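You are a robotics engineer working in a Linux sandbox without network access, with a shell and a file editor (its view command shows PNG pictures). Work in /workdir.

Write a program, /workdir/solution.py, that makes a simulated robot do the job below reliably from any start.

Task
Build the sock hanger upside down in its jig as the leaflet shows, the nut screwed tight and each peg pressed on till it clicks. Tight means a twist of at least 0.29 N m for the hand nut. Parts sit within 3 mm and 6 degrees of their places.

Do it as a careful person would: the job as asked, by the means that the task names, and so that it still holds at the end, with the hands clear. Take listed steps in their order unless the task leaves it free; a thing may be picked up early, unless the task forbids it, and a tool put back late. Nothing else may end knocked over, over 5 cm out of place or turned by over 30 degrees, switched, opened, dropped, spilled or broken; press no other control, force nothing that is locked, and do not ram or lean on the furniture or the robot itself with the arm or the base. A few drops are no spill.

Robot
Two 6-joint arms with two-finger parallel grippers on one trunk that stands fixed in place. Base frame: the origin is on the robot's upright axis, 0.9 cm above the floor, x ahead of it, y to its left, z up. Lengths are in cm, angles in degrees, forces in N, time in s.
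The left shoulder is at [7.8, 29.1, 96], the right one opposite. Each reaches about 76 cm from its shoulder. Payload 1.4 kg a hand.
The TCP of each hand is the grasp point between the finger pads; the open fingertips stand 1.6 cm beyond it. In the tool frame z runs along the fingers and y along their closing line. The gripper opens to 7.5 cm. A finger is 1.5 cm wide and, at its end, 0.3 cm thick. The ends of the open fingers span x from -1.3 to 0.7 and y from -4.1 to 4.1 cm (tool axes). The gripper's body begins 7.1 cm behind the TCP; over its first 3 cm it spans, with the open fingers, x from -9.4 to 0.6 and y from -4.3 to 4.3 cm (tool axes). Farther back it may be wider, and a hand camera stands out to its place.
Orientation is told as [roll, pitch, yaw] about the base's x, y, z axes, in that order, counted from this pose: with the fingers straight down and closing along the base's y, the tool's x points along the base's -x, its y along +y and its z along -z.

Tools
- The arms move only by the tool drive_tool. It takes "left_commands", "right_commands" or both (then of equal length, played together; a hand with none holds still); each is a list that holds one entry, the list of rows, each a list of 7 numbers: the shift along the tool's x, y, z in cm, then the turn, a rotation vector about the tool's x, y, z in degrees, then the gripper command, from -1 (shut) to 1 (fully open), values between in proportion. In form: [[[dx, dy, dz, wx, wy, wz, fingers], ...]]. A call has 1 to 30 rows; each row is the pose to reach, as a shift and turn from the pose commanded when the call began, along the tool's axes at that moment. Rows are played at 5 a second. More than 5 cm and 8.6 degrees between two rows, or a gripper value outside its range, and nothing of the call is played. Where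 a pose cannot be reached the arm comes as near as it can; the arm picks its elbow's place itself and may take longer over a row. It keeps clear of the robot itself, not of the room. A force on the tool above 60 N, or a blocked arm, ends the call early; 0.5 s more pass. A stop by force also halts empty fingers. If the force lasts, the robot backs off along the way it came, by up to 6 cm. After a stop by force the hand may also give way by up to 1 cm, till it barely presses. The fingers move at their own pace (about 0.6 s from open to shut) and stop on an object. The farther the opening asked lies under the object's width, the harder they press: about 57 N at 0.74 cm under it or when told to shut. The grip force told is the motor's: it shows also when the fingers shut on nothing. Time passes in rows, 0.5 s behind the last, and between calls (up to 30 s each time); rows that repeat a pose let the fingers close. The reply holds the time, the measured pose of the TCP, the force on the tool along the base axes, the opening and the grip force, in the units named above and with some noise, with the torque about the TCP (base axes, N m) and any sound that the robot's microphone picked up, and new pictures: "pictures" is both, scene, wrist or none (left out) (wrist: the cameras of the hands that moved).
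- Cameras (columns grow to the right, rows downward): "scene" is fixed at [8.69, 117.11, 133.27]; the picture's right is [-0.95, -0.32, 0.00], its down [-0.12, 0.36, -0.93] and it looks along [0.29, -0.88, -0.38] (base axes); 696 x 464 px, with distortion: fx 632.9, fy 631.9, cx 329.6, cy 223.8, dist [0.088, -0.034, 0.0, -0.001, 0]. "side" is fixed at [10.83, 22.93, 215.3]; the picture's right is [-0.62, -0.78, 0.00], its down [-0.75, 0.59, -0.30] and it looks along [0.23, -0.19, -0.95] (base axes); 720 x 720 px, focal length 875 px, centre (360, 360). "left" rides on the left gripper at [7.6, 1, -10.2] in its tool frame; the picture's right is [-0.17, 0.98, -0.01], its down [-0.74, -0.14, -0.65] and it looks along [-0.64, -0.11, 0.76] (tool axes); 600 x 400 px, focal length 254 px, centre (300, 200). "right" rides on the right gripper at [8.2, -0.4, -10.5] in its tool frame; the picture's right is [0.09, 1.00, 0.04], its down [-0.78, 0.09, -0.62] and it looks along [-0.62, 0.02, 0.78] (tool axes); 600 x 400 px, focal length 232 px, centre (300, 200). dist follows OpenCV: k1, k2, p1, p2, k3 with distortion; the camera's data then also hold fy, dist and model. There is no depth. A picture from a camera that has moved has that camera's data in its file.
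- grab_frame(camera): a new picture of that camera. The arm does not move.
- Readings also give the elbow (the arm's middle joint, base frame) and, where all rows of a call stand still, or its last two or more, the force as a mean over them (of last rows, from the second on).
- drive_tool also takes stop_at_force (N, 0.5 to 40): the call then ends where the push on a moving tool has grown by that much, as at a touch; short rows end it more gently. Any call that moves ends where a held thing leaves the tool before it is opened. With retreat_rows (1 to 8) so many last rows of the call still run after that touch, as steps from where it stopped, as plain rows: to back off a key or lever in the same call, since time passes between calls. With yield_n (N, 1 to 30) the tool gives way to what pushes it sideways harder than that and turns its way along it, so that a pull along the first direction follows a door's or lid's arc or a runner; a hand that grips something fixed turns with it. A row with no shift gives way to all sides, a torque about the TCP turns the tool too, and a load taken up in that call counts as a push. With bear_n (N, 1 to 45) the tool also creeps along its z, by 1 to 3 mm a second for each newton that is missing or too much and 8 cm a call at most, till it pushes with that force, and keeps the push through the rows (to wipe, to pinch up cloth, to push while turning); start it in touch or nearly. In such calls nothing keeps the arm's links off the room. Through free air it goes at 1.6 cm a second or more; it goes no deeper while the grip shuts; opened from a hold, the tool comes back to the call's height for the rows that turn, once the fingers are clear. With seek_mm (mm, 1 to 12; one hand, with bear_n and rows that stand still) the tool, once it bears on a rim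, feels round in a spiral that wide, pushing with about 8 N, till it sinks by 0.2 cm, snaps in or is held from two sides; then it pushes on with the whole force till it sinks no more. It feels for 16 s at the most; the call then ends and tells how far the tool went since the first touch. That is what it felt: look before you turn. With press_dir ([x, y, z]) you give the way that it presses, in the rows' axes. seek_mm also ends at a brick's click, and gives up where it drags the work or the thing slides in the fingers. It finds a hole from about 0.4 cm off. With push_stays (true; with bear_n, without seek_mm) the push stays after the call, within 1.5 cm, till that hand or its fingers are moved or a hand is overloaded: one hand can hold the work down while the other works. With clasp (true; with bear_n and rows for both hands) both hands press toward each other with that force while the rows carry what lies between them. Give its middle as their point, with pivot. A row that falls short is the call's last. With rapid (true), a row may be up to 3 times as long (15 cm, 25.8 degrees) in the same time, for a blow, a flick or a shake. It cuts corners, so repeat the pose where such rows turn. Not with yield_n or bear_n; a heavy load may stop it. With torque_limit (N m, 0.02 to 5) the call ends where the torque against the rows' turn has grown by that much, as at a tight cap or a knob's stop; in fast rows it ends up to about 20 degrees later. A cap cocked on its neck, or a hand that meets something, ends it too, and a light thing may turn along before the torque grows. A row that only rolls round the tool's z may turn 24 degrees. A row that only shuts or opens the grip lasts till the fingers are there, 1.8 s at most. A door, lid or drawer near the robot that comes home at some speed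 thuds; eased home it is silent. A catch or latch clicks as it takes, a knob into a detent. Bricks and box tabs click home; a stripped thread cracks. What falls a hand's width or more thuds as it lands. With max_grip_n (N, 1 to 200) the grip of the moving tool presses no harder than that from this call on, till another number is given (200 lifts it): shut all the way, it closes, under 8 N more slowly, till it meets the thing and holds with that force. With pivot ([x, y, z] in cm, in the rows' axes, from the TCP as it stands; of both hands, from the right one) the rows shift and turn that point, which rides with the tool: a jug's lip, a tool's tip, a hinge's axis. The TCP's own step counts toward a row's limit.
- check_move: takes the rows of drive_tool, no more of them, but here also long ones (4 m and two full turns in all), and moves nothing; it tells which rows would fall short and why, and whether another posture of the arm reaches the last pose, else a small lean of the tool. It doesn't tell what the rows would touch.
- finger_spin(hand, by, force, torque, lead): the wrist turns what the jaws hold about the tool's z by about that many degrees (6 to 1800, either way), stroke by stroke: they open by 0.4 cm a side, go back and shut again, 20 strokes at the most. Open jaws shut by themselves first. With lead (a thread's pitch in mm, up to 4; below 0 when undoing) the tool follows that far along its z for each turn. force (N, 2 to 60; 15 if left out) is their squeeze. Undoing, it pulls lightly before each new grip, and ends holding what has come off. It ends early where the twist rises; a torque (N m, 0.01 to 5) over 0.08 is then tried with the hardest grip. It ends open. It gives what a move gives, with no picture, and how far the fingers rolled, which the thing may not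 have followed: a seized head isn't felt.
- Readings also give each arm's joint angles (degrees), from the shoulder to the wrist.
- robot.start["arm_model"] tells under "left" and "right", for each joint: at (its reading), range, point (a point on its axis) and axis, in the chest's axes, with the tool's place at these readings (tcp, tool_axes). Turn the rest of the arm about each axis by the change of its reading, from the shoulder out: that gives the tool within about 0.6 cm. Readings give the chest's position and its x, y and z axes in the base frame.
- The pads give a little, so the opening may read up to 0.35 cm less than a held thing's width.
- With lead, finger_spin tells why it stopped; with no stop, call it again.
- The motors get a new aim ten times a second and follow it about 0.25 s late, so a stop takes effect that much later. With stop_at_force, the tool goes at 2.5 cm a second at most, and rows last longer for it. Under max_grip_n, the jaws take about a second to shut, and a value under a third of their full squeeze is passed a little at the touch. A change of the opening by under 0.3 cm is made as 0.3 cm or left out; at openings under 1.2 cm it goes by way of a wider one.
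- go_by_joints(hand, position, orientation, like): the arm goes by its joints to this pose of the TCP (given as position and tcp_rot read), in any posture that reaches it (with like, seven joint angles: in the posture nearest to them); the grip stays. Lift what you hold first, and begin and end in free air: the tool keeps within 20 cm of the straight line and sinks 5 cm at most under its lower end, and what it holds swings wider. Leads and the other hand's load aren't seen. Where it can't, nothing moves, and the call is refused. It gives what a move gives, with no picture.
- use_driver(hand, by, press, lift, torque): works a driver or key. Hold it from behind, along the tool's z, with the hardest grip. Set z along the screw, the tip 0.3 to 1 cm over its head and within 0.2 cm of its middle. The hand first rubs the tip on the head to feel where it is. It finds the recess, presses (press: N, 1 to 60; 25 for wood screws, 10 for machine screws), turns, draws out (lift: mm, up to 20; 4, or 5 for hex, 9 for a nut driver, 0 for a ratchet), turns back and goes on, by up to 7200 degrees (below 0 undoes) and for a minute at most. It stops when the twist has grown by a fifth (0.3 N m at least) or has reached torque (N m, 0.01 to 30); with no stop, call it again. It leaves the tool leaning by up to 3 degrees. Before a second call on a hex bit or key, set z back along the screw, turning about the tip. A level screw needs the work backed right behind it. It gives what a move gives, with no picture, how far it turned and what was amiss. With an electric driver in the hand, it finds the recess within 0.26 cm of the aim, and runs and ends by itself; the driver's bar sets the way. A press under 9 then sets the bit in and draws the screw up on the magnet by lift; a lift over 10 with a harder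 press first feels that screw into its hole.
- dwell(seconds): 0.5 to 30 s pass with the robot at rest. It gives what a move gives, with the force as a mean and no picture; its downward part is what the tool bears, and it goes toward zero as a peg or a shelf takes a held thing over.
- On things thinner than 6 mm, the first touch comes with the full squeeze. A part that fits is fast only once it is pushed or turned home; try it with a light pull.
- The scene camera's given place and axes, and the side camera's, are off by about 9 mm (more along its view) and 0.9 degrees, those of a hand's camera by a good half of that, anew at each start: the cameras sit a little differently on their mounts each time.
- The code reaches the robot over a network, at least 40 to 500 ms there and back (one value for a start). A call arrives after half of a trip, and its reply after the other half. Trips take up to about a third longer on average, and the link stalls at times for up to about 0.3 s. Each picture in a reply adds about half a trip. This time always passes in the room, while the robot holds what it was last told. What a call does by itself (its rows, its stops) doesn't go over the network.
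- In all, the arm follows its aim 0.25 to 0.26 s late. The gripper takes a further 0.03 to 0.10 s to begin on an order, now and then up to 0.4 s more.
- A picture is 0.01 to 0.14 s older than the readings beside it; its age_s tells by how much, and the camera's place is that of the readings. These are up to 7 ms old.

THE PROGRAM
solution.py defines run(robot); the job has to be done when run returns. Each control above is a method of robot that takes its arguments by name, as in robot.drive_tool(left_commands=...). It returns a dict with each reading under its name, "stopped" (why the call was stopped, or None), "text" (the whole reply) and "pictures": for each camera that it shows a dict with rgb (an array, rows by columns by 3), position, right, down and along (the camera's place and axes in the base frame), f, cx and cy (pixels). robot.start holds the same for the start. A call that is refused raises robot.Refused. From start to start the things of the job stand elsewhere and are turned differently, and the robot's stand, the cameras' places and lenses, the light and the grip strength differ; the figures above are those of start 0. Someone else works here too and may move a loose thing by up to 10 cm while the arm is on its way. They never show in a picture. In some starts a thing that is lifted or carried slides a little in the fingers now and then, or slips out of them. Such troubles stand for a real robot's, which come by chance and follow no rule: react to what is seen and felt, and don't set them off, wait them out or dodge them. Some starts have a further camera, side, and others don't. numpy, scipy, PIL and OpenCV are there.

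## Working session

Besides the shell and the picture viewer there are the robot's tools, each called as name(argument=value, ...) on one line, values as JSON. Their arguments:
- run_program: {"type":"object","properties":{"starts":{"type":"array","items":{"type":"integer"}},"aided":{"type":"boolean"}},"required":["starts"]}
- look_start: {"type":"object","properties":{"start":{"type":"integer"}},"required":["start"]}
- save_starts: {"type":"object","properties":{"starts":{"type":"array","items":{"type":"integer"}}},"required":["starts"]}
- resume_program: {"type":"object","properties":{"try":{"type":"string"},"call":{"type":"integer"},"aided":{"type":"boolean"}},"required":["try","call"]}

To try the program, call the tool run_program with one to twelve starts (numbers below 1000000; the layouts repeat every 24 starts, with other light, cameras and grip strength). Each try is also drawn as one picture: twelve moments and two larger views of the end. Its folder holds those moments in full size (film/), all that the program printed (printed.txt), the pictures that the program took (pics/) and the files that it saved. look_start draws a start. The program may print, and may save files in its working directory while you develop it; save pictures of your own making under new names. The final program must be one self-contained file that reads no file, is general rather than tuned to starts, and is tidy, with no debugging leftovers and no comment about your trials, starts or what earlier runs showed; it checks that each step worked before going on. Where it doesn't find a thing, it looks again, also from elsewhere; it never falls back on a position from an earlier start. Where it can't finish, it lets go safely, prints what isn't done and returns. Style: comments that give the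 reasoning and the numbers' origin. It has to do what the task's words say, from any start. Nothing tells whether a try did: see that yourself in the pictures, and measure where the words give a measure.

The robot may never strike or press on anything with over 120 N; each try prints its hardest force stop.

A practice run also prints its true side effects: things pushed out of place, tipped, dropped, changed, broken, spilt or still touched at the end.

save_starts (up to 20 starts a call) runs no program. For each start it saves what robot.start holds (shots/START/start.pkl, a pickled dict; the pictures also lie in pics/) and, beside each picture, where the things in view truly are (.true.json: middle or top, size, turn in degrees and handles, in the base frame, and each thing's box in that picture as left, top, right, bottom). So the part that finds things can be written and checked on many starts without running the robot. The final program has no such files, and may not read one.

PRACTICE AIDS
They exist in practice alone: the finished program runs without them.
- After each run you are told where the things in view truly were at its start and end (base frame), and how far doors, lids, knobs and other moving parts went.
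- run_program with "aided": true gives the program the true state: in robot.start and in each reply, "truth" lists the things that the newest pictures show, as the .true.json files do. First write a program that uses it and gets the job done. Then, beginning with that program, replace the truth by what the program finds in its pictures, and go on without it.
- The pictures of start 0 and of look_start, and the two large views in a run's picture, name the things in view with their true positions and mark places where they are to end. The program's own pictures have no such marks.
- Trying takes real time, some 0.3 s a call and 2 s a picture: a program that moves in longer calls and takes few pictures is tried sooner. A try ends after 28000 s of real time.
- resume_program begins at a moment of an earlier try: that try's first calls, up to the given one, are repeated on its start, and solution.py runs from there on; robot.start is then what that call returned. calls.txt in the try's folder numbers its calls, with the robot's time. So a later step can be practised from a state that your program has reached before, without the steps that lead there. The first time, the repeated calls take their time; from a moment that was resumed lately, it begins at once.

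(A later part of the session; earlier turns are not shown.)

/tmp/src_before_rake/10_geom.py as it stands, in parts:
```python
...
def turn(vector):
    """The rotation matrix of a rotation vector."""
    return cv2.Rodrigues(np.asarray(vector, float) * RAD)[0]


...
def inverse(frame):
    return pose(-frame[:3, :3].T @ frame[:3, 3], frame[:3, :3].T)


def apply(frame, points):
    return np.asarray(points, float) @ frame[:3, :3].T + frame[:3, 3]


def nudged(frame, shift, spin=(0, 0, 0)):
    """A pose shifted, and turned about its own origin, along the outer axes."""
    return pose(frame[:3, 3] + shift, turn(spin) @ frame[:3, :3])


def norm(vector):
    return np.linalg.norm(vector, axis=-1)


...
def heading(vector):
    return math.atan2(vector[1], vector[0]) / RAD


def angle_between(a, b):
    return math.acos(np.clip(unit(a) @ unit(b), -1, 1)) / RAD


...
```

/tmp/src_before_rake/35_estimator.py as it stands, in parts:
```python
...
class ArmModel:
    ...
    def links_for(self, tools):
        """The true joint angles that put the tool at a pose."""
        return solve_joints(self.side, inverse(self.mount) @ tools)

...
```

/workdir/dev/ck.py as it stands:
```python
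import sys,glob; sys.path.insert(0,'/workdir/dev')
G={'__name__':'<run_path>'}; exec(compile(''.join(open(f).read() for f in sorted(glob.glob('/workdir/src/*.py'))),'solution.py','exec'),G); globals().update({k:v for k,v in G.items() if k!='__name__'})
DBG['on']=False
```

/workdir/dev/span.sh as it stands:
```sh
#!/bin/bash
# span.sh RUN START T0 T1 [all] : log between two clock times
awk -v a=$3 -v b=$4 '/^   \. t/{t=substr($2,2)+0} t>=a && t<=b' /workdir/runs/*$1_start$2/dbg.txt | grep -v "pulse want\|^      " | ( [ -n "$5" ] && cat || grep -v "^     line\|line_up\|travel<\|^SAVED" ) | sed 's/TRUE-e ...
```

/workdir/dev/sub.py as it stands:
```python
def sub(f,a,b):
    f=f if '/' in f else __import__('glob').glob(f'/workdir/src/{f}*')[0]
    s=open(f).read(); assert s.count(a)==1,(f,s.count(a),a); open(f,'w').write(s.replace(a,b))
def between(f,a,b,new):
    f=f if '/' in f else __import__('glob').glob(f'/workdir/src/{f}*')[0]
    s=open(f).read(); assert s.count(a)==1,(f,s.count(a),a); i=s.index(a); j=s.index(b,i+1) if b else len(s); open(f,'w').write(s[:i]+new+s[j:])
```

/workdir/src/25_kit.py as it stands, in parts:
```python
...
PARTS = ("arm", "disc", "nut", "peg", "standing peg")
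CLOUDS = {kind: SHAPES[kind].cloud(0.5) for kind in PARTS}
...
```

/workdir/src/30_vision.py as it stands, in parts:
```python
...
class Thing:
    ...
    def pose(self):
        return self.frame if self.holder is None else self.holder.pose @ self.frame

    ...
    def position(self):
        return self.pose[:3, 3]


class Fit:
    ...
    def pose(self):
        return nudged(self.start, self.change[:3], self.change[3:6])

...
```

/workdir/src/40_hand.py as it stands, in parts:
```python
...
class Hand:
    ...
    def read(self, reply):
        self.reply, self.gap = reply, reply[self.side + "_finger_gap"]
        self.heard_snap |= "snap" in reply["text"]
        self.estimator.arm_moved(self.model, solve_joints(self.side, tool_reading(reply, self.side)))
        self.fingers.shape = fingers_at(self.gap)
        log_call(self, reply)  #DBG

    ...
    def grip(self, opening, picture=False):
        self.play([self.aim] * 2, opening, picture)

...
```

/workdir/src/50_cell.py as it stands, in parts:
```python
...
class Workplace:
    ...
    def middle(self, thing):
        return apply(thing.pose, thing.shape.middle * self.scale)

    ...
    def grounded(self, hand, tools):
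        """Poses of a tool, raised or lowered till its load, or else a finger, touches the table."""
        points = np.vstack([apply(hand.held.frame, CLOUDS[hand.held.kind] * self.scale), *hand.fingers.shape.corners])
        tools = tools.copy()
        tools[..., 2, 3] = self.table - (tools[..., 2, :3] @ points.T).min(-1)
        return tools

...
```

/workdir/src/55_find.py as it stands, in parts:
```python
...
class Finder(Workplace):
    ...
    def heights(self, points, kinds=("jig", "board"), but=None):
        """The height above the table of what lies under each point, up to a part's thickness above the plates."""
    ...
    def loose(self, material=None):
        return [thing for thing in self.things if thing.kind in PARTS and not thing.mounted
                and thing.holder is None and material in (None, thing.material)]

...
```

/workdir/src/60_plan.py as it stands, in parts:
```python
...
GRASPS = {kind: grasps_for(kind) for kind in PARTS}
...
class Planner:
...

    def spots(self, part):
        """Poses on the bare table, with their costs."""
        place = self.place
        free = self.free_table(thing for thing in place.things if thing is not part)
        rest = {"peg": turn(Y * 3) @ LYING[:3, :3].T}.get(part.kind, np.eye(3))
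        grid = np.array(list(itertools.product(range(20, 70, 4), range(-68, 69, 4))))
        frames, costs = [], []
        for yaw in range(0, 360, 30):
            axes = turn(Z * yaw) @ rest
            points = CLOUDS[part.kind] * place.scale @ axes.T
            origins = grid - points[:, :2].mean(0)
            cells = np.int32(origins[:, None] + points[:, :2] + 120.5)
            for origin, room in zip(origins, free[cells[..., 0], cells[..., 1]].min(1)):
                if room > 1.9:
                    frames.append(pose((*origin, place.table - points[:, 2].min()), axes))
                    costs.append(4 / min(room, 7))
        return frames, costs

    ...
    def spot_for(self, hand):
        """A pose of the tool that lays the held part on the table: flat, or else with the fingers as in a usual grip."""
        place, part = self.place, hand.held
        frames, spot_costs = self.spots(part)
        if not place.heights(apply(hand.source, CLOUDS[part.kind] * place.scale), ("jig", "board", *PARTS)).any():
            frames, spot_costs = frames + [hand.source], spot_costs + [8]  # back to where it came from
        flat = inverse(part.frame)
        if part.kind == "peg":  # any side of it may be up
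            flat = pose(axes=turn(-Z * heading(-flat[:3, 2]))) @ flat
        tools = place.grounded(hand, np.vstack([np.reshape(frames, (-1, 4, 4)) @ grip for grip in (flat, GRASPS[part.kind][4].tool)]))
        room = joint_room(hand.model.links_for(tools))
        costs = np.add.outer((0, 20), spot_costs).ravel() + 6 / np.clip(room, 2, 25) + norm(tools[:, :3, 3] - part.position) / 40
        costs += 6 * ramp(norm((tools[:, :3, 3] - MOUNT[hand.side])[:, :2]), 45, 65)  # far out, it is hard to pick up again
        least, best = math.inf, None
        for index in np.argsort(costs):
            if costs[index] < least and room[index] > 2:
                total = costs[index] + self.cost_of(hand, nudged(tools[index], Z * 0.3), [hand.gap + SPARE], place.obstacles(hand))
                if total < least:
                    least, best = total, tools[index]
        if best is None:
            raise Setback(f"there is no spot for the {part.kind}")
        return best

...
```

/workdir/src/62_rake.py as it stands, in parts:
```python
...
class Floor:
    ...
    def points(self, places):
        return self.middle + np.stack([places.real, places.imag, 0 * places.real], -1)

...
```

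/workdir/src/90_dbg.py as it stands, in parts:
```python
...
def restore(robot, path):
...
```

```bash
cd /workdir && cat > dev/t_spot.py <<'EOF'
exec(open('/workdir/dev/ck.py').read())
W,=restore(None,'runs/049_start61/stock.pkl')
hand=W.hands[1]
for t in W.things: print(t.kind,t.material,t.position)
arm=min(W.loose('teal'),key=lambda t:norm(t.position[:2]-(31,25)))
frames,costs=W.planner.spots(arm)
print(len(frames)); print(sorted({tuple(np.round(f[:2,3])) for f in frames}))
print(W.ground[cv2.convexHull(np.float32(W.ground),returnPoints=False)[:,0]])
EOF
python dev/t_spot.py
```

```text
jig wood [46.81  1.29 73.96]
hub white [46.81  1.29 81.89]
board wood [ 59.91 -23.35  74.02]
leaflet white [71.06 13.39 73.95]
peg yellow [ 42.93 -29.78  74.84]
peg yellow [ 50.66 -37.83  74.93]
arm teal [41.23 25.28 73.86]
arm teal [50.24 34.79 73.96]
disc orange [58.47 20.53 73.89]
peg yellow [29.83  2.99 76.2 ]
peg yellow [ 44.78 -20.67  74.64]
peg blue [41.99 -6.16 75.69]
peg blue [ 40.   -15.63  74.85]
arm teal [22.12 20.4  74.  ]
arm teal [30.7  24.9  73.97]
nut dark [ 62.97 -36.09  74.01]
peg blue [ 78.8  -21.43  75.15]
peg blue [59.73 -3.66 75.85]
peg red [64.09  2.5  74.29]
193
[(20.0, 32.0), (24.0, 28.0), (24.0, 32.0), (24.0, 36.0), (24.0, 40.0), (28.0, 24.0), (28.0, 28.0), (28.0, 32.0), (28.0, 36.0), (28.0, 40.0), (32.0, 12.0), (32.0, 16.0), (32.0, 20.0), (32.0, 24.0), (32.0, 28.0), (32.0, 32.0), (32.0, 36.0), (32.0, 40.0), (32.0, 44.0), (36.0, 24.0), (36.0, 36.0), (36.0, 40.0), (36.0, 44.0), (40.0, 36.0), (40.0, 40.0), (40.0, 44.0), (40.0, 48.0), (44.0, 32.0), (44.0, 36.0), (44.0, 40.0), (44.0, 44.0), (44.0, 48.0), (48.0, 48.0), (52.0, 48.0), (56.0, 32.0), (56.0, 36.0), (56.0, 40.0), (56.0, 44.0), (60.0, -40.0), (64.0, -44.0), (64.0, -40.0), (64.0, 12.0), (68.0, -40.0), (68.0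, -8.0), (68.0, 8.0), (68.0, 12.0)]
[[ 90.26 -14.08]
 [ 79.87   5.94]
 [ 59.64  44.88]
 [ 49.36  54.22]
 [ 47.79  54.2 ]
 [ 26.22  43.77]
 [ 15.51  37.93]
 [ 14.46  36.76]
 [ 14.45  36.75]
 [ 16.01  24.85]
 [ 42.26 -29.28]
 [ 42.28 -29.32]
 [ 49.16 -37.4 ]
 [ 50.03 -38.39]
 [ 58.87 -46.51]
 [ 71.83 -45.6 ]
 [ 72.18 -45.54]
 [ 72.51 -45.4 ]
 [ 72.79 -45.18]
 [ 87.51 -30.38]
 [ 87.52 -30.36]
 [ 87.54 -30.29]
 [ 87.57 -30.17]
 [ 87.6  -30.01]
 [ 87.64 -29.82]]
```

```bash
cd /workdir && grep -n "v22[1-4]" runs/049_start61/dbg.txt | head -20; grep -B3 -A3 "lifted gap" runs/049_start61/dbg.txt | tail -12 | cut -c1-200; sed -n 1,144p src/10_geom.py | grep -n "def \|JOINT\|MOUNT" ; cat src/40_hand.py | sed -n 1,140p
```

```text
827:      v221 arm teal sup 0.99 out 396 shown 0.92 sur 1.9 [-0.15 -0.08  0.04 -0.07  0.08 -0.27  0.  ]
829:      v221 arm teal sup 0.97 out 223 shown 0.63 sur 0.7 [ 0.01  0.03  0.01  0.15 -0.46 -0.21 -0.  ]
831:      v221 disc orange sup 0.97 out 60 shown 0.48 sur 0.5 [-0.04 -0.12 -0.01 -0.06  0.23 -0.06 -0.  ]
833:      v221 arm teal sup 1.00 out 465 shown 1.00 sur 1.3 [-0.03  0.1   0.07 -0.17  0.02 -0.14  0.  ]
835:      v221 peg blue sup 0.95 out 143 shown 0.79 sur 1.5 [-0.07 -0.07  0.02  0.33 -0.16 -0.04 -0.  ]
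837:      v221 arm teal sup 0.98 out 250 shown 0.66 sur 1.2 [-0.05 -0.01  0.04  0.33  0.2  -0.18 -0.  ]
850:      v222 fingers dark sup 0.77 out 450 shown 0.61 sur 1.2 [-0.03  0.01  0.01  0.03  0.03 -0.    0.  ]
852:      v222 arm teal sup 0.41 out 360 shown 0.87 sur 1.3 [-0.07  0.11  0.04  0.09  0.6  -0.24  0.  ]
853:      v222 arm teal sup 1.00 out 343 shown 0.83 sur 0.1 [ 0.    0.   -0.01  0.01  0.03  0.01 -0.  ]
855:      v222 arm teal sup 0.99 out 173 shown 0.51 sur 3.0 [ 0.37 -0.43 -0.09 -0.05  0.02 -0.51 -0.  ]
857:      v222 disc orange sup 0.97 out 58 shown 0.49 sur 0.7 [-0.02 -0.05 -0.03  0.05  0.11  0.13 -0.  ]
860:      v222 arm teal sup 1.00 out 435 shown 1.00 sur 1.1 [ 0.04 -0.04 -0.03 -0.17 -0.52 -0.03 -0.  ]
862:      v222 peg blue sup 0.91 out 154 shown 0.88 sur 0.9 [ 0.03 -0.02 -0.02  0.64 -0.09 -0.05 -0.  ]
870:      v223 arm teal sup 0.99 out 439 shown 0.88 sur 0.5 [-0.05 -0.01 -0.04 -0.16 -0.39  0.02 -0.  ]
883:      v224 arm teal sup 0.85 out 338 shown 0.62 sur 0.7 [-0.04 -0.02 -0.02 -0.29 -1.    0.18 -0.  ]
884:      v224 arm teal sup 0.85 out 338 shown 0.62 sur 0.7 [-0.04 -0.01  0.   -0.18 -0.99  0.2  -0.  ]
885:      v224 arm teal sup 0.97 out 339 shown 0.62 sur 0.7 [-0.03 -0.03 -0.08 -0.19 -1.31  0.19 -0.  ]
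886:      v224 arm teal sup 0.85 out 338 shown 0.62 sur 0.7 [-0.04 -0.02 -0.02 -0.29 -1.    0.18 -0.  ]
  lifted gap 1.5 TRUE-est [ 0.39 -0.5   0.09] tilt 1/2 yaw -62.0/-62 foot [78.0, 80.2]
   . t272.7 l travel<lay_down [30.67 23.29 96.28] lag [-0.4  1.  -1.3  1.5  1.3  1.6] F [-8.3, 2.5, -5.1] gap 1.5  
   . t277.3 l travel<lay_down [33.14 21.72 79.63] lag [-0.1  1.5  0.5 -1.1  0.7  0.6] F [-0.2, -0.2, 3.4] gap 1.5  
      review teal [41.1  24.99 75.29] w 1.81 [(1.0, 0.93), (0.99, 0.86)] trust 2.0 bias 0.30
--
      v224 arm teal sup 0.85 out 338 shown 0.62 sur 0.7 [-0.04 -0.01  0.   -0.18 -0.99  0.2  -0.  ]
      v224 arm teal sup 0.97 out 339 shown 0.62 sur 0.7 [-0.03 -0.03 -0.08 -0.19 -1.31  0.19 -0.  ]
      v224 arm teal sup 0.85 out 338 shown 0.62 sur 0.7 [-0.04 -0.02 -0.02 -0.29 -1.    0.18 -0.  ]
  lifted gap 1.51 TRUE-est [ 0.56 -0.34  0.15] tilt 0/1 yaw 119.0/119 foot [77.9, 80.1]
RAKE? blue [ 76.65 -25.53  74.31] [('r', -10.0, array([-8. , -6.7]), None)]
   . t325.9 r travel<stroke [ 76.91 -25.45  88.53] lag [ 0.6  2.4 -0.5 -1.4 -0.7 -0.2] F [1.1, -1.0, 3.7] gap 1.5  
      v225 arm teal sup 0.85 out 327 shown 0.59 sur 1.4 [0.   0.02 0.01 1.03 2.65 0.83 0.  ]
23:def turn(vector):
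28:def turn_of(matrix):
33:def pose(position=(0, 0, 0), axes=np.eye(3)):
39:def inverse(frame):
43:def apply(frame, points):
47:def nudged(frame, shift, spin=(0, 0, 0)):
52:def norm(vector):
56:def unit(vector):
60:def cross_matrix(v):
64:def heading(vector):
68:def angle_between(a, b):
72:def swing(a, b):
77:def ramp(value, zero, one):
87:MOUNT = {"left": np.array([6.0, 30.0, 96.0]), "right": np.array([6.0, -30.0, 96.0])}
92:JOINT_MIN = np.array([-140.0, -88, -64, -88, -88, -118])  # the elbow's is 12 degrees short of straight
93:JOINT_MAX = np.array([140.0, 118, 85, 88, 88, 118])
96:def chain(side, joints):
99:    shoulder = MOUNT[side] + yaw[:, 0] * SHOULDER
108:    points = np.array([MOUNT[side], shoulder, elbow, cuff, wrist, wrist])
113:def jacobian(side, joints, point):
119:def solve_joints(side, tools):
122:    x, y, z = np.moveaxis(tools[..., :3, 3] - axes @ WRIST_TO_TCP - MOUNT[side], -1, 0)
135:def joint_room(joints):
137:    return np.minimum((joints - JOINT_MIN - (0, 0, 8, 0, 0, 0)) * (1, 1, 0.5, 1, 1, 1), JOINT_MAX - joints).min(-1)
140:def tool_axes(yaw, tilt):
# ---------------------------------------------------------------------------
# A hand: its motion, its readings and the room that it takes up
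# ---------------------------------------------------------------------------

class Setback(Exception):
    """A step did not work; the job looks again and tries anew."""


class Mishap(Exception):
    """Something has gone wrong that the robot can't put right."""


def tool_reading(reply, side):
    axes = Rotation.from_euler("xyz", reply[side + "_tcp_rot"], degrees=True).as_matrix()
    return pose(reply[side + "_position"], axes @ DOWN)


def finger_points():
    """Points on the +y finger, each with the room it wants: little at the tip, which the camera guides."""
    out = []
    for z in (1.58, 1.15, 0.6, 0.0, -0.6, -1.3, -2.2, -3.1, -4.0, -5.3, -6.3):
        far = np.interp(z, (-5.3, -4.0, -1.06, 1.58), (-9.4, -5.6, -2.93, -0.7))
        inner, outer = (np.interp(z, (-5.0, -1.06, 1.58), ys) for ys in ((0.33, 0.07, 0.0), (2.4, 0.75, 0.28)))
        room = np.interp(z, (-5.3, 0.0, 1.58), (0.7, 0.3, 0.22))
        out += [(x, y, z, room) for x in np.linspace(far, 0.55, 3 if z > 1 else 5 if z > -1 else 8) for y in (inner, outer)]
    return np.array(out)


def body_points(camera):
    """The same for the gripper's body, its motor and plug, and the camera on its rod; round parts count as balls."""
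    palm = [(x, y, z, 0.8) for x in np.linspace(-9.4, 0.6, 8) for y in np.linspace(-4.3, 4.3, 7) for z in (-7.1, -9.3)]
    motor = [(x, y, z, 1.0) for z in range(-20, -9, 2) for x, y, _ in circle(3.0, 0, -4.4, sides=10)]
    plug = [(-9.4, y, z, 0.8) for y in (-1.5, 0, 1.5) for z in (-10.7, -12)]
    middle = camera[:3, 3] - camera[:3, 2]
    cube = [(*(middle + camera[:3, :3] @ corner), 1.2) for corner in itertools.product((-1.2, 0, 1.2), repeat=3)]
    rod = [(x, middle[1], middle[2], 1.8) for x in np.linspace(0, middle[0], 6)]
    return np.array(palm + motor + plug + cube + rod)


class Hand:
    OPEN = 7.5
    # Measured on the robot: a joint trails its command by about this much before friction lets it
    # move, downward and upward, and this is its stiffness in N cm per degree.
    LEAD = np.array([[-0.4, -1.8, -1.2, -1.4, -1.0, -0.95], [0.35, 1.35, 0.95, 1.2, 1.05, 0.9]])
    STIFFNESS = np.array([80, 80, 80, 10, 10, 10]) * 100 * RAD
    PULSE_GAIN = np.array([0.25, 0.5, 0.5, 0.38, 0.28, 0.38])  # the share of a one-row pulse, beyond the lead, that it follows
    PULSE_SCATTER = np.array([0.09, 0.25, 0.25, 0.14, 0.08, 0.1])
    FINGER_POINTS = finger_points()
    SWIVEL_MOTOR = np.vstack([circle(3.1, out, sides=12) for out in np.linspace(3, 8.5, 5)])  # along the fifth joint's axis

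    def __init__(self, robot, side, estimator):
        self.robot, self.side, self.estimator = robot, side, estimator
        view = robot.start["pictures"][side]
        u, _, v = np.linalg.svd(np.transpose([view["right"], view["down"], view["along"]]))
        self.model = estimator.add_arm(side, inverse(tool_reading(robot.start, side)) @ pose(view["position"], u @ v))
        self.gains = white_balance(view["rgb"])
        self.fingers = Thing("fingers", fingers_at(self.OPEN), "dark", pose(), self.model, False)
        self.palm = Thing("palm", PALM, "dark", pose(), self.model, False)
        self.body = body_points(self.model.bracket)
        self.park = np.array([60 if side == "left" else -60, -12, 14, 80, 0, 0.0])  # folded, out to its side
        self.berth = Thing("berth", PALM, "dark", chain(side, self.park)[0], scales=False)
        self.friction, self.opening = self.LEAD.copy(), self.OPEN
        self.held = self.source = None  # the part in its fingers, and where that lay
        self.strayed = self.heard_snap = False
        self.threshold = 1.2 * self.LEAD  # the pulse that just moves a joint
        self.read(robot.start)
        self.aim = self.model.joints.copy()

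    @property
    def parked(self):
        return np.abs(self.model.links - self.park).max() < 8

    @property
    def load(self):
        return self.held and (self.held, self.held.frame)

    @property
    def lead(self):
        return self.lead_at(self.model.joints)

    def lead_at(self, joints):
        """The shoulder's friction grows with its load, that is, with how far out the wrist stands."""
        reach = max(norm((chain(self.side, joints)[1][4] - MOUNT[self.side])[:2]), 22)
        return self.friction + np.outer((-0.042, 0.027), np.eye(6)[1]) * (reach - 40)

    def learn(self, moved, share):
        """Correct the leads by how far the joints trail that have just moved up (1) or down (-1), unless one is held back."""
        excess = (self.aim - self.model.joints - self.lead) * (moved == [[-1], [1]])
        if (excess * moved).max() < 1.0:
            self.friction = np.clip(self.friction + share * np.clip(excess, -0.7, 0.7), self.LEAD - 0.6, self.LEAD + 0.6)

    def read(self, reply):
        self.reply, self.gap = reply, reply[self.side + "_finger_gap"]
        self.heard_snap |= "snap" in reply["text"]
        self.estimator.arm_moved(self.model, solve_joints(self.side, tool_reading(reply, self.side)))
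        self.fingers.shape = fingers_at(self.gap)
        log_call(self, reply)  #DBG

    def points(self, links, gap):
        """The tool's pose at these joint angles, points on the hand and forearm, and the room each wants."""
        tool, pivots, axes = chain(self.side, links)
        finger = self.FINGER_POINTS + (0, gap / 2, 0, 0)
        local = np.vstack([finger, finger * (1, -1, 1, 1), self.body])
        forearm = (np.linspace(pivots[2], pivots[3], 5)[:, None] + 4 * np.vstack([np.eye(3), -np.eye(3)])).reshape(-1, 3)
        skin = np.vstack([forearm, pivots[4] + self.SWIVEL_MOTOR @ (axes[3], np.cross(axes[4], axes[3]), axes[4])])
        points = apply(self.model.mount, np.vstack([apply(tool, local[:, :3]), skin]))
        return self.model.mount @ tool, points, np.append(local[:, 3], np.full(len(skin), 1.5))

    def play(self, aims, opening=None, picture=False, pace=1.0, **options):
        """Command a series of motor angles, in rows short enough for the robot."""
        self.opening = self.opening if opening is None else min(opening, self.OPEN)
        steps = []
        for last, aim in zip([self.aim, *aims], aims):
            for count in itertools.count(1):
                between = np.linspace(last, aim, count + 1)
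                tools = [chain(self.side, joints)[0] for joints in between]
                moves = [inverse(a) @ b for a, b in zip(tools, tools[1:])]
                if all(norm(m[:3, 3]) < 4.7 * pace and np.trace(m) > 2 + 2 * math.cos(7.8 * pace * RAD) for m in moves):
                    break
            steps += zip(between[1:], tools[1:])
        while steps:
            start, rows = inverse(chain(self.side, self.aim)[0]), []
            while steps and len(rows) < 30 and (not rows or norm(rows[-1][3:6]) < 100):
                self.aim, tool = steps.pop(0)
                move = start @ tool
                rows.append([float(value) for value in (*move[:3, 3], *turn_of(move[:3, :3]), 2 * self.opening / self.OPEN - 1)])
            if picture and not steps:
                options["pictures"] = "wrist"
            self.read(self.robot.drive_tool(**{self.side + "_commands": [rows]}, **options))
            if self.reply["stopped"] or "out of reach" in self.reply["text"]:
                self.aim, self.strayed = self.model.joints.copy(), True
                raise Setback(f"the {self.side} arm stopped: {self.reply['stopped'] or 'out of reach'}")

    def resync(self):
        """After a stop the commanded pose is unknown; an absolute move to where the hand is makes it known."""
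        if self.strayed:
            self.aim, self.strayed = self.model.joints.copy(), False
            with contextlib.suppress(self.robot.Refused):
                self.read(self.robot.go_by_joints(hand=self.side, position=self.reply[self.side + "_position"],
                                                  orientation=self.reply[self.side + "_tcp_rot"]))
```

```bash
cd /workdir && cat > dev/t_spot.py <<'EOF'
exec(open('/workdir/dev/ck.py').read())
W,=restore(None,'runs/049_start61/stock.pkl')
hand=W.hands[1]
arm=min(W.loose('teal'),key=lambda t:norm(t.position[:2]-(31,25)))
for p,new in (((42,-6),(28.9,15.3,75)),((60,-4),(39.8,40,75))):
    b=min(W.loose('blue'),key=lambda t:norm(t.position[:2]-p)); b.frame=nudged(b.frame,np.array(new)-W.middle(b))
g=[g for g in GRASPS['arm'] if g.label==(-4.2,0.22,180,-24)][0]
hand.source=pose((32.14,24.24,W.table),turn(Z*119))
print(hand.model.links_for(hand.source@g.tool), W.heights(apply(hand.source, CLOUDS['arm'] * W.scale), ("jig", "board", *PARTS)).any())
for pitch in (0,3,6,-3,-6):
    arm.frame,arm.holder,hand.held=pose(axes=turn(Y*pitch))@inverse(g.tool),hand.model,arm
    hand.gap=1.5
    try:
        t=W.planner.spot_for(hand); f=t@arm.frame; print(pitch,f[:3,3],heading(f[:3,0]),angle_between(f[:3,2],Z),hand.model.links_for(t))
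    except Setback as e: print(pitch,e)
EOF
python dev/t_spot.py; grep "arm teal" runs/049_start61/dbg.txt | tail -32 | cut -c1-150
```

```text
[ 51.84  74.51 -46.47  51.97  22.49 114.66] True
0 [32.11 23.84 73.96] 119.99999999999999 0.00011459347208369784 [ 51.5   74.39 -46.25  52.42  22.71 113.23]
3 [32.11 23.84 73.96] 119.99999999999999 0.00011459665254114654 [ 52.21  75.54 -49.94  55.95  19.85 113.52]
6 there is no spot for the arm
-3 [32.11 23.84 73.96] 119.99999999999999 0.00011459347208369784 [ 50.81  73.59 -43.18  49.16  25.59 113.01]
-6 [32.11 23.84 73.96] 119.99999999999999 0.00011459347208369784 [ 50.15  73.07 -40.56  46.08  28.48 112.88]
      v217 arm teal sup 1.00 out 359 shown 0.82 sur 2.5 [0.04 0.34 0.01 0.23 0.31 0.1  0.  ]
      v217 arm teal sup 1.00 out 479 shown 1.00 sur 1.0 [-0.04 -0.01  0.01  0.49 -0.16  0.11  0.  ]
      v217 arm teal sup 0.97 out 294 shown 0.76 sur 1.9 [-0.08  0.1   0.01  1.38 -0.26 -0.05 -0.  ]
      v218 arm teal sup 1.00 out 525 shown 1.00 sur 2.4 [-0.31 -0.16 -0.03 -0.67 -0.08 -0.2   0.  ]
      v219 arm teal sup 1.00 out 406 shown 0.70 sur 0.7 [-0.04  0.05 -0.08  0.44  0.3   0.09 -0.  ]
      v219 arm teal sup 1.00 out 406 shown 0.70 sur 0.4 [-0.04  0.05 -0.09  0.4   0.23  0.08 -0.  ]
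      v219 arm teal sup 1.00 out 406 shown 0.70 sur 0.3 [-0.04  0.05 -0.08  0.34  0.2   0.07 -0.  ]
      v219 arm teal sup 1.00 out 406 shown 0.70 sur 0.7 [-0.04  0.05 -0.08  0.44  0.3   0.09 -0.  ]
      v220 arm teal sup 1.00 out 425 shown 1.00 sur 1.5 [-0.19 -0.01 -0.   -0.24  0.1  -0.08  0.  ]
      v220 arm teal sup 0.95 out 241 shown 0.61 sur 1.6 [-0.02 -0.03  0.04  1.16 -0.05 -0.2  -0.  ]
      v221 arm teal sup 0.99 out 396 shown 0.92 sur 1.9 [-0.15 -0.08  0.04 -0.07  0.08 -0.27  0.  ]
      v221 arm teal sup 0.97 out 223 shown 0.63 sur 0.7 [ 0.01  0.03  0.01  0.15 -0.46 -0.21 -0.  ]
      v221 arm teal sup 1.00 out 465 shown 1.00 sur 1.3 [-0.03  0.1   0.07 -0.17  0.02 -0.14  0.  ]
      v221 arm teal sup 0.98 out 250 shown 0.66 sur 1.2 [-0.05 -0.01  0.04  0.33  0.2  -0.18 -0.  ]
PICK arm teal right (-4.2, 0.22, 180, -24) (0, 0) [32.14 24.24 74.3 ] cost 6.8 relay
      v222 arm teal sup 0.41 out 360 shown 0.87 sur 1.3 [-0.07  0.11  0.04  0.09  0.6  -0.24  0.  ]
      v222 arm teal sup 1.00 out 343 shown 0.83 sur 0.1 [ 0.    0.   -0.01  0.01  0.03  0.01 -0.  ]
      v222 arm teal sup 0.99 out 173 shown 0.51 sur 3.0 [ 0.37 -0.43 -0.09 -0.05  0.02 -0.51 -0.  ]
      v222 arm teal sup 1.00 out 435 shown 1.00 sur 1.1 [ 0.04 -0.04 -0.03 -0.17 -0.52 -0.03 -0.  ]
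      v223 arm teal sup 0.99 out 439 shown 0.88 sur 0.5 [-0.05 -0.01 -0.04 -0.16 -0.39  0.02 -0.  ]
      v224 arm teal sup 0.85 out 338 shown 0.62 sur 0.7 [-0.04 -0.02 -0.02 -0.29 -1.    0.18 -0.  ]
      v224 arm teal sup 0.85 out 338 shown 0.62 sur 0.7 [-0.04 -0.01  0.   -0.18 -0.99  0.2  -0.  ]
      v224 arm teal sup 0.97 out 339 shown 0.62 sur 0.7 [-0.03 -0.03 -0.08 -0.19 -1.31  0.19 -0.  ]
      v224 arm teal sup 0.85 out 338 shown 0.62 sur 0.7 [-0.04 -0.02 -0.02 -0.29 -1.    0.18 -0.  ]
      v225 arm teal sup 0.85 out 327 shown 0.59 sur 1.4 [0.   0.02 0.01 1.03 2.65 0.83 0.  ]
      v225 arm teal sup 0.54 out 328 shown 0.59 sur 1.1 [ 0.03  0.    0.01  1.09  2.79  0.83 -0.  ]
      v225 arm teal sup 0.39 out 328 shown 0.58 sur 0.8 [-0.18  0.08  0.01  0.9   2.3   0.6  -0.  ]
      v225 arm teal sup 0.85 out 327 shown 0.59 sur 1.4 [0.   0.02 0.01 1.03 2.65 0.83 0.  ]
      v232 arm teal sup 0.85 out 329 shown 0.59 sur 1.1 [ 0.02  0.03  0.01  0.2   0.34 -0.11 -0.  ]
      v232 arm teal sup 0.70 out 329 shown 0.59 sur 1.1 [ 0.03  0.03  0.02  0.21  0.31 -0.12 -0.  ]
      v232 arm teal sup 0.39 out 330 shown 0.57 sur 0.9 [-0.15  0.02 -0.11  0.2   1.01 -0.2  -0.  ]
      v232 arm teal sup 0.85 out 329 shown 0.59 sur 1.1 [ 0.02  0.03  0.01  0.2   0.34 -0.11 -0.  ]
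```

```bash
cd /workdir && cat > /tmp/e.py <<'EOF'
exec(open('/workdir/dev/sub.py').read())
sub('60','''    def spots(self, part):
        """Poses on the bare table, with their costs."""''','''    def spots(self, part, least=1.9):
        """Poses on the bare table that leave this much room, with their costs."""''')
sub('60','''                if room > 1.9:
                    frames.append(pose((*origin, place.table - points[:, 2].min()), axes))
                    costs.append(4 / min(room, 7))''','''                if room > least:
                    frames.append(pose((*origin, place.table - points[:, 2].min()), axes))
                    costs.append(4 / min(room, 7) + 10 * (room < 1.9))''')
sub('60','''lays the held part on the table: flat, or else with the fingers as in a usual grip."""''','''lays the held part on the table: flat or nearly, or else with the fingers as in a usual grip."""''')
sub('60','''        frames, spot_costs = self.spots(part)
        if not''','''        frames, spot_costs = self.spots(part, 0.9)
        if not''')
sub('60','''        tools = place.grounded(hand, np.vstack([np.reshape(frames, (-1, 4, 4)) @ grip for grip in (flat, GRASPS[part.kind][4].tool)]))
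''','''        pitches = 0, -5, 5, -12, 12
        grips = [flat @ pose(axes=turn(Y * pitch)) for pitch in pitches] + [GRASPS[part.kind][4].tool]
        tools = place.grounded(hand, np.vstack([np.reshape(frames, (-1, 4, 4)) @ grip for grip in grips]))
''')
sub('60','''        costs = np.add.outer((0, 20), spot_costs).ravel() + 6 / np.clip(room, 2, 25) + norm(tools[:, :3, 3] - part.position) / 40
''','''        costs = np.add.outer(np.abs([*pitches, 20]), spot_costs).ravel() + 6 / np.clip(room, 2, 25)
        costs += norm(tools[:, :3, 3] - part.position) / 40
''')
EOF
python /tmp/e.py && sed -i 's/for pitch in (0,3,6,-3,-6)/for pitch in (0,3,6,12,20,30,-3,-6,-20,-40)/' dev/t_spot.py && time python dev/t_spot.py; python dev/brief.py 049 62 | tail -32 | cut -c1-250
```

```text
[ 51.84  74.51 -46.47  51.97  22.49 114.66] True
0 [32.11 23.84 73.96] 119.99999999999999 0.00011459347208369784 [ 51.5   74.39 -46.25  52.42  22.71 113.23]
3 [32.11 23.84 73.96] 119.99999999999999 0.00011459665254114654 [ 52.21  75.54 -49.94  55.95  19.85 113.52]
6 [32.03 23.97 74.61] 119.99999999999999 5.000000001309863 [ 51.73  74.42 -47.46  53.92  21.75 113.31]
12 [31.95 24.11 75.52] 119.99999999999999 12.000000000539105 [ 51.49  73.68 -46.37  53.25  22.71 113.22]
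20 [32.11 19.84 73.96] 119.99999999999999 0.00011459665254114654 [ 54.1   70.69 -45.73  63.18   4.1  114.  ]
30 [ 52.11 -36.16  73.96] 119.99999999999999 0.00011459347208369784 [-13.05  64.44 -33.74  55.51  -3.98  46.65]
-3 [32.11 23.84 73.96] 119.99999999999999 0.00011459347208369784 [ 50.81  73.59 -43.18  49.16  25.59 113.01]
-6 [32.11 23.84 73.96] 119.99999999999999 0.00011459347208369784 [ 50.15  73.07 -40.56  46.08  28.48 112.88]
-20 [32.2  23.68 74.61] 119.99999999999999 5.000000001309936 [ 48.33  71.4  -34.34  38.49  37.17 113.04]
-40 [30.2  10.95 81.26] -149.99999999999997 76.00000000002858 [ 60.2   47.09 -25.26  57.46  -5.57  29.57]
 354 v227  RAKE? yellow [ 19.51 -34.56 73.89] [('l', -0.1, array([-0.9, -5.3]), 2 |
 354 v227  teal r x3.6 y0 t-24 s0/0 (49,-40) c1.7 relay |
 375 v230  RAKE? yellow [ 19.51 -34.56 73.9 ] [('r', -3.5, array([ 1.8, -10.3]),  |
 415 v236  RAKE? yellow [ 17.55 -29.29 73.86] [] |T
 435 CLEAR? yellow [ 17.44 -26.57 74.78] None None
 435 v238  RAKE? yellow [ 17.55 -29.29 73.85] [] |
 435 CLEAR? blue [ 37.85 -16.39 75.69] 8.7 1.1
 435 v238  blue r x2.9 y0 t12 s0/0 (38,-16) c8.7 relay |T
 479 CLEAR? blue [47.47 -5.28 75.59] 3.8 2.0
 479 v243  blue r x2.9 y0 t12 s0/0 (47,-5) c10.9 relay |T
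 507 v248  teal l x-2.4 y0 t24 s0/0 (51,35) c1.6 seat |hllwC
 563 v259  teal l x-2.4 y0 t34 s0/0 (40,32) c1.5 seat |hllC
 605 v271  teal r x-2.4 y0 t0 s0/0 (48,-40) c1.7 seat |hlC
 646 v282  teal l x-2.4 y180 t44 s20/0 (65,23) c7.4 seat |hllllllwwwC
 754 v299  orange l x0.0 y0 t24 s270/0 (37,21) c1.6 seat |hlwC
 796 v309  dark r x0.0 y0 t12 s330/0 (53,-19) c1.9 seat |hlC
 835 v318  TIGHTEN right (0, 0.4, 0, 0) 152 -79 |oooooooooooT
1261 v330  yellow r x2.9 y0 t-24 s0/0 (30,-37) c1.5 seat |hls(22)C
1312 v340  yellow r x2.9 y0 t-12 s0/0 (28,-48) c1.0 seat |hls(18)C
1357 v351  yellow r x0.8 y180 t-32 s-10/0 (22,-22) c13.9 relay |T
1398 v356  yellow r x2.9 y0 t-24 s0/0 (48,-39) c1.1 seat |hls-UspC
1455 v370  PRESS left (0, 1.5, 0, 12) 68 -156 |(22)
1485 v372  RAKE? yellow [ 17.52 -29.28 73.88] [] | !no yellow peg is in sight and in reach
1502 v372  RAKE? yellow [ 17.52 -29.28 73.88] [] | !no yellow peg is in sight and in reach
1518 v372  RAKE? yellow [ 17.52 -29.28 73.88] [] | !no yellow peg is in sight and in reach
1535 v372  RAKE? yellow [ 17.52 -29.28 73.88] [] | !no yellow peg is in sight and in reach
1551 v372  RAKE? yellow [ 17.52 -29.28 73.88] [] | !no yellow peg is in sight and in reach
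1567 v372  RAKE? yellow [ 17.52 -29.28 73.88] [] | !no yellow peg is in sight and in reach
1583 v372  RAKE? yellow [ 17.52 -29.28 73.88] [] | !no yellow peg is in sight and in reach
1599 v372  RAKE? yellow [ 17.52 -29.28 73.88] [] | !no yellow peg is in sight and in reach
1615 v372  RAKE? yellow [ 17.52 -29.28 73.88] [] | !no yellow peg is in sight and in reach
1632 v372  RAKE? yellow [ 17.52 -29.28 73.88] [] | !no yellow peg is in sight and in reach
real	0m0.810s
user	0m1.161s
sys	0m0.080s
```

View /workdir/runs/049_start62/film.png

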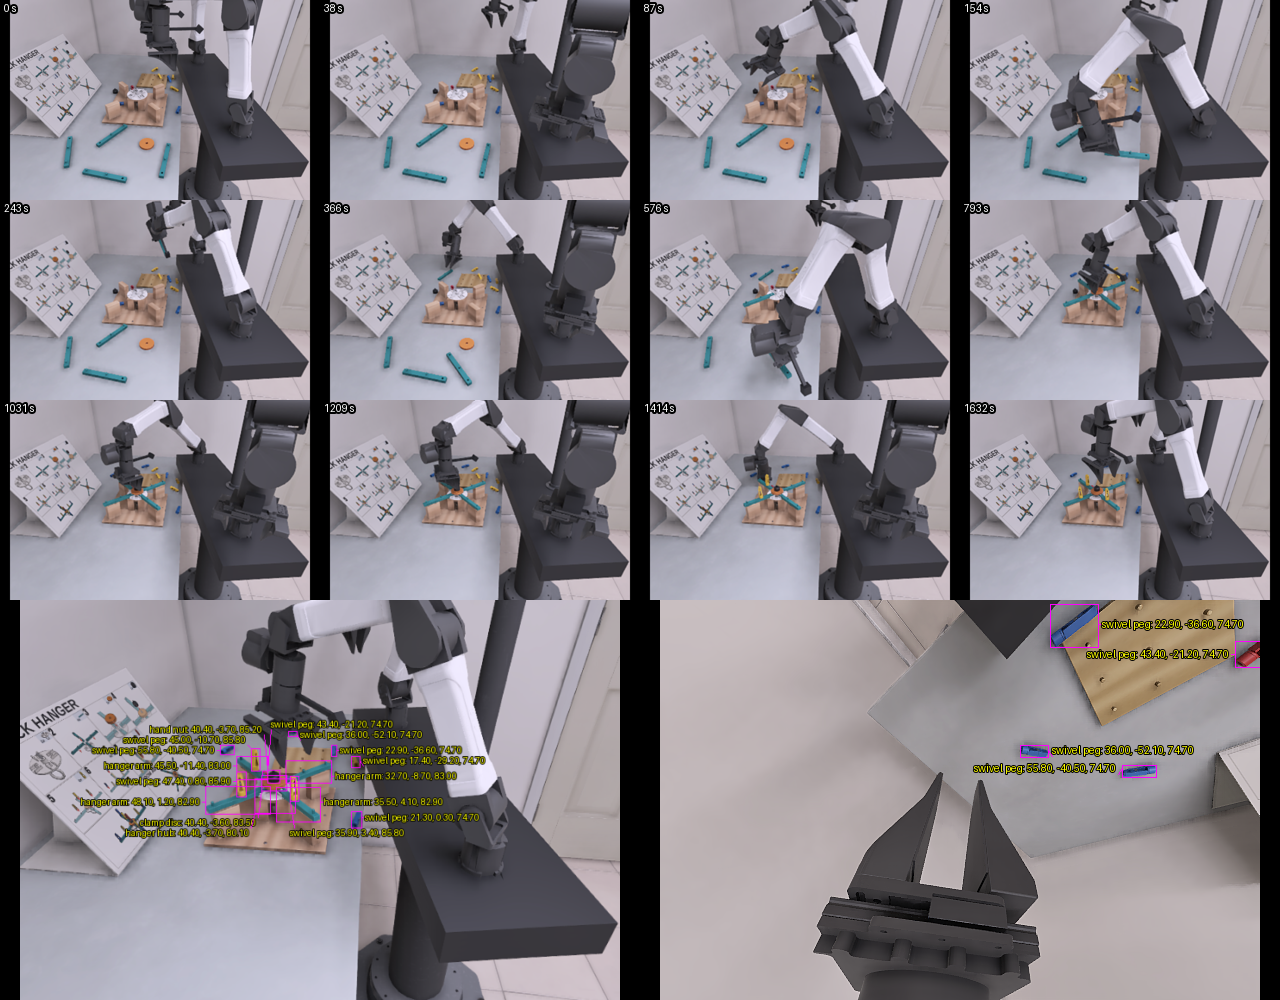

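```bash
cd /workdir && python dev/brief.py 049 62 | head -22 | cut -c1-200; grep -n "RAKE" runs/049_start62/dbg.txt | head -14 | cut -c1-260; dev/span.sh 049 62 375 436 | cut -c1-200
```

```text
 103 STOCK 1.02 [
 103 v199  RAKE? yellow [ 19.54 -34.52 73.85] [('l', -5.0, array([ 1.5, -8.5]), 2 |
 103 v199  teal l x3.6 y0 t-24 s0/0 (31,30) c1.6 relay |
 146 v202  RAKE? yellow [ 19.54 -34.53 73.9 ] [('l', -6.2, array([ 1.5, -8.5]), N | !no clear way for the left arm
 162 v204  RAKE? yellow [ 19.55 -34.54 73.92] [('l', -3.5, array([ 1.5, -8.5]), 1 |
 162 v204  teal l x3.6 y0 t-24 s0/0 (35,36) c1.4 relay |
 185 v207  RAKE? yellow [ 19.54 -34.53 73.91] [('l', -5.2, array([ 1.5, -8.5]), N | !the stick has slid in the fingers
 213 v210  RAKE? yellow [ 19.54 -34.54 73.92] [('l', -1.7, array([-0.9, -5.3]), 2 |
 213 v210  teal l x3.6 y0 t-24 s0/0 (40,32) c1.6 relay |
 234 v213  RAKE? yellow [ 19.54 -34.53 73.93] [('l', -3.9, array([-0.9, -5.3]), N | !the stick has slid in the fingers
 261 v216  RAKE? yellow [ 19.54 -34.53 73.94] [('l', -1.2, array([ 1.5, -8.5]), 2 |
 261 v216  teal r x-2.4 y180 t44 s0/0 (50,15) c12.3 relay |T
 307 v221  RAKE? yellow [ 19.53 -34.57 73.9 ] [('l', -0.1, array([-0.9, -5.3]), 2 |
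 307 v221  teal r x3.6 y0 t-24 s0/0 (48,-40) c1.6 relay |
 327 v224  RAKE? yellow [ 19.52 -34.56 73.9 ] [('r', -2.0, array([ 1.8, -10.3]),  | !the stick has slid in the fingers
 354 v227  RAKE? yellow [ 19.51 -34.56 73.89] [('l', -0.1, array([-0.9, -5.3]), 2 |
 354 v227  teal r x3.6 y0 t-24 s0/0 (49,-40) c1.7 relay |
 375 v230  RAKE? yellow [ 19.51 -34.56 73.9 ] [('r', -3.5, array([ 1.8, -10.3]),  |
 415 v236  RAKE? yellow [ 17.55 -29.29 73.86] [] |T
 435 CLEAR? yellow [ 17.44 -26.57 74.78] None None
 435 v238  RAKE? yellow [ 17.55 -29.29 73.85] [] |
 435 CLEAR? blue [ 37.85 -16.39 75.69] 8.7 1.1
486:RAKE? yellow [ 19.54 -34.52  73.85] [('l', -5.0, array([ 1.5, -8.5]), 2), ('r', -1.0, array([  1.8, -10.3]), 11)]
515:RAKE? yellow [ 19.54 -34.53  73.9 ] [('l', -6.2, array([ 1.5, -8.5]), None)]
533:RAKE? yellow [ 19.55 -34.54  73.92] [('l', -3.5, array([ 1.5, -8.5]), 1), ('r', -0.8, array([  1.8, -10.3]), 12)]
556:RAKE? yellow [ 19.54 -34.53  73.91] [('l', -5.2, array([ 1.5, -8.5]), None)]
588:RAKE? yellow [ 19.54 -34.54  73.92] [('l', -1.7, array([-0.9, -5.3]), 2), ('r', -0.9, array([  1.8, -10.3]), 12)]
614:RAKE? yellow [ 19.54 -34.53  73.93] [('l', -3.9, array([-0.9, -5.3]), None)]
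650:RAKE? yellow [ 19.54 -34.53  73.94] [('l', -1.2, array([ 1.5, -8.5]), 2), ('r', -1.6, array([  1.8, -10.3]), 12)]
725:RAKE? yellow [ 19.53 -34.57  73.9 ] [('l', -0.1, array([-0.9, -5.3]), 2), ('r', -0.2, array([  1.8, -10.3]), 2)]
747:RAKE? yellow [ 19.52 -34.56  73.9 ] [('r', -2.0, array([  1.8, -10.3]), None)]
775:RAKE? yellow [ 19.51 -34.56  73.89] [('l', -0.1, array([-0.9, -5.3]), 2), ('r', -0.5, array([  1.8, -10.3]), 2)]
803:RAKE? yellow [ 19.51 -34.56  73.9 ] [('r', -3.5, array([  1.8, -10.3]), None)]
833:  RAKED [  1.82 -10.34   0.  ] TRUE-est [ 3.39 -2.04  0.06] tilt 93/93 yaw 80.0/49 foot [73.8, 75.7] yaw before -98 [  6.   5.  47.  40.   0. -46.]
944:RAKE? yellow [ 17.55 -29.29  73.86] []
970:RAKE? yellow [ 17.55 -29.29  73.85] []
 . t375.6 r move<pick [47.23 -43.21 79.62] lag [0.1 -1.6 -1.1 1.9 -0.1 0.1] F [-0.2, 1.2, -3.8] gap 1.48 
 lifted gap 1.48 T [-0.19 0.04 0.21] tilt 0/1 foot [77.7, 79.9]
RAKE? yellow [19.51 -34.56 73.9 ] [('r', -3.5, array([1.8, -10.3]), None)]
 . t389.5 r move<settle [24.9 -21.48 81.93] lag [-0.4 0.9 0.8 -1.5 -1. -0.6] F [0.2, 0.4, 3.7] gap 1.48 
 . t395.2 r stroke<rake [26.03 -31.03 80.35] lag [-0.8 1.3 -0.5 -4.2 -0.8 -3.2] F [-7.0, 4.5, 7.9] gap 1.48 
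 . t396.7 r move<stroke [26.56 -31.38 83.48] lag [0.5 -1.4 -1.1 1.3 -1.3 -0.8] F [-0.7, -1.8, -5.9] gap 1.48 
 RAKED [1.82 -10.34 0. ] T [3.39 -2.04 0.06] tilt 93/93 foot [73.8, 75.7] yaw before -98 [6. 5. 47. 40. 0. -46.]
RAKE? yellow [17.55 -29.29 73.86] []
 . t432.3 r move<lay_down [46.53 -42.66 75.83] lag [0.4 1.8 0.6 -1.5 0.7 0.4] F [-2.1, -1.5, 6.0] gap 1.48 
 felt [0.12 0.06 -0.16] [-2.1, -1.5, 6.0]
 . t433.2 r relax<let_go<lay_down [46.54 -42.71 75.86] lag [0.1 -0.2 -0.2 -0.1 0. 0.1] F [-2.9, 1.4, 0.1] gap 1.48 
 . t434.5 r grip<let_go<lay_down [46.56 -42.73 75.87] lag [0.1 -0.2 -0.2 -0. 0. 0.1] F [0.6, -0.1, -0.3] gap 2.77 
 . t435.8 r move<let_go [46.84 -42.92 79.65] lag [0. -1.6 -0.8 1.6 0.1 -0. ] F [-0.3, 0.1, -3.9] gap 2.77 
 laid True T [-0.21 -0.04 0.18] tilt 0/0 foot [74.0, 76.1]
CLEAR? yellow [17.44 -26.57 74.78] None None
RAKE? yellow [17.55 -29.29 73.85] []
CLEAR? blue [37.85 -16.39 75.69] 8.7 1.1
PICK peg blue right (2.85, -0.47, 0, 12) (0, 0) [37.85 -16.39 75.69] cost 8.7 relay
```

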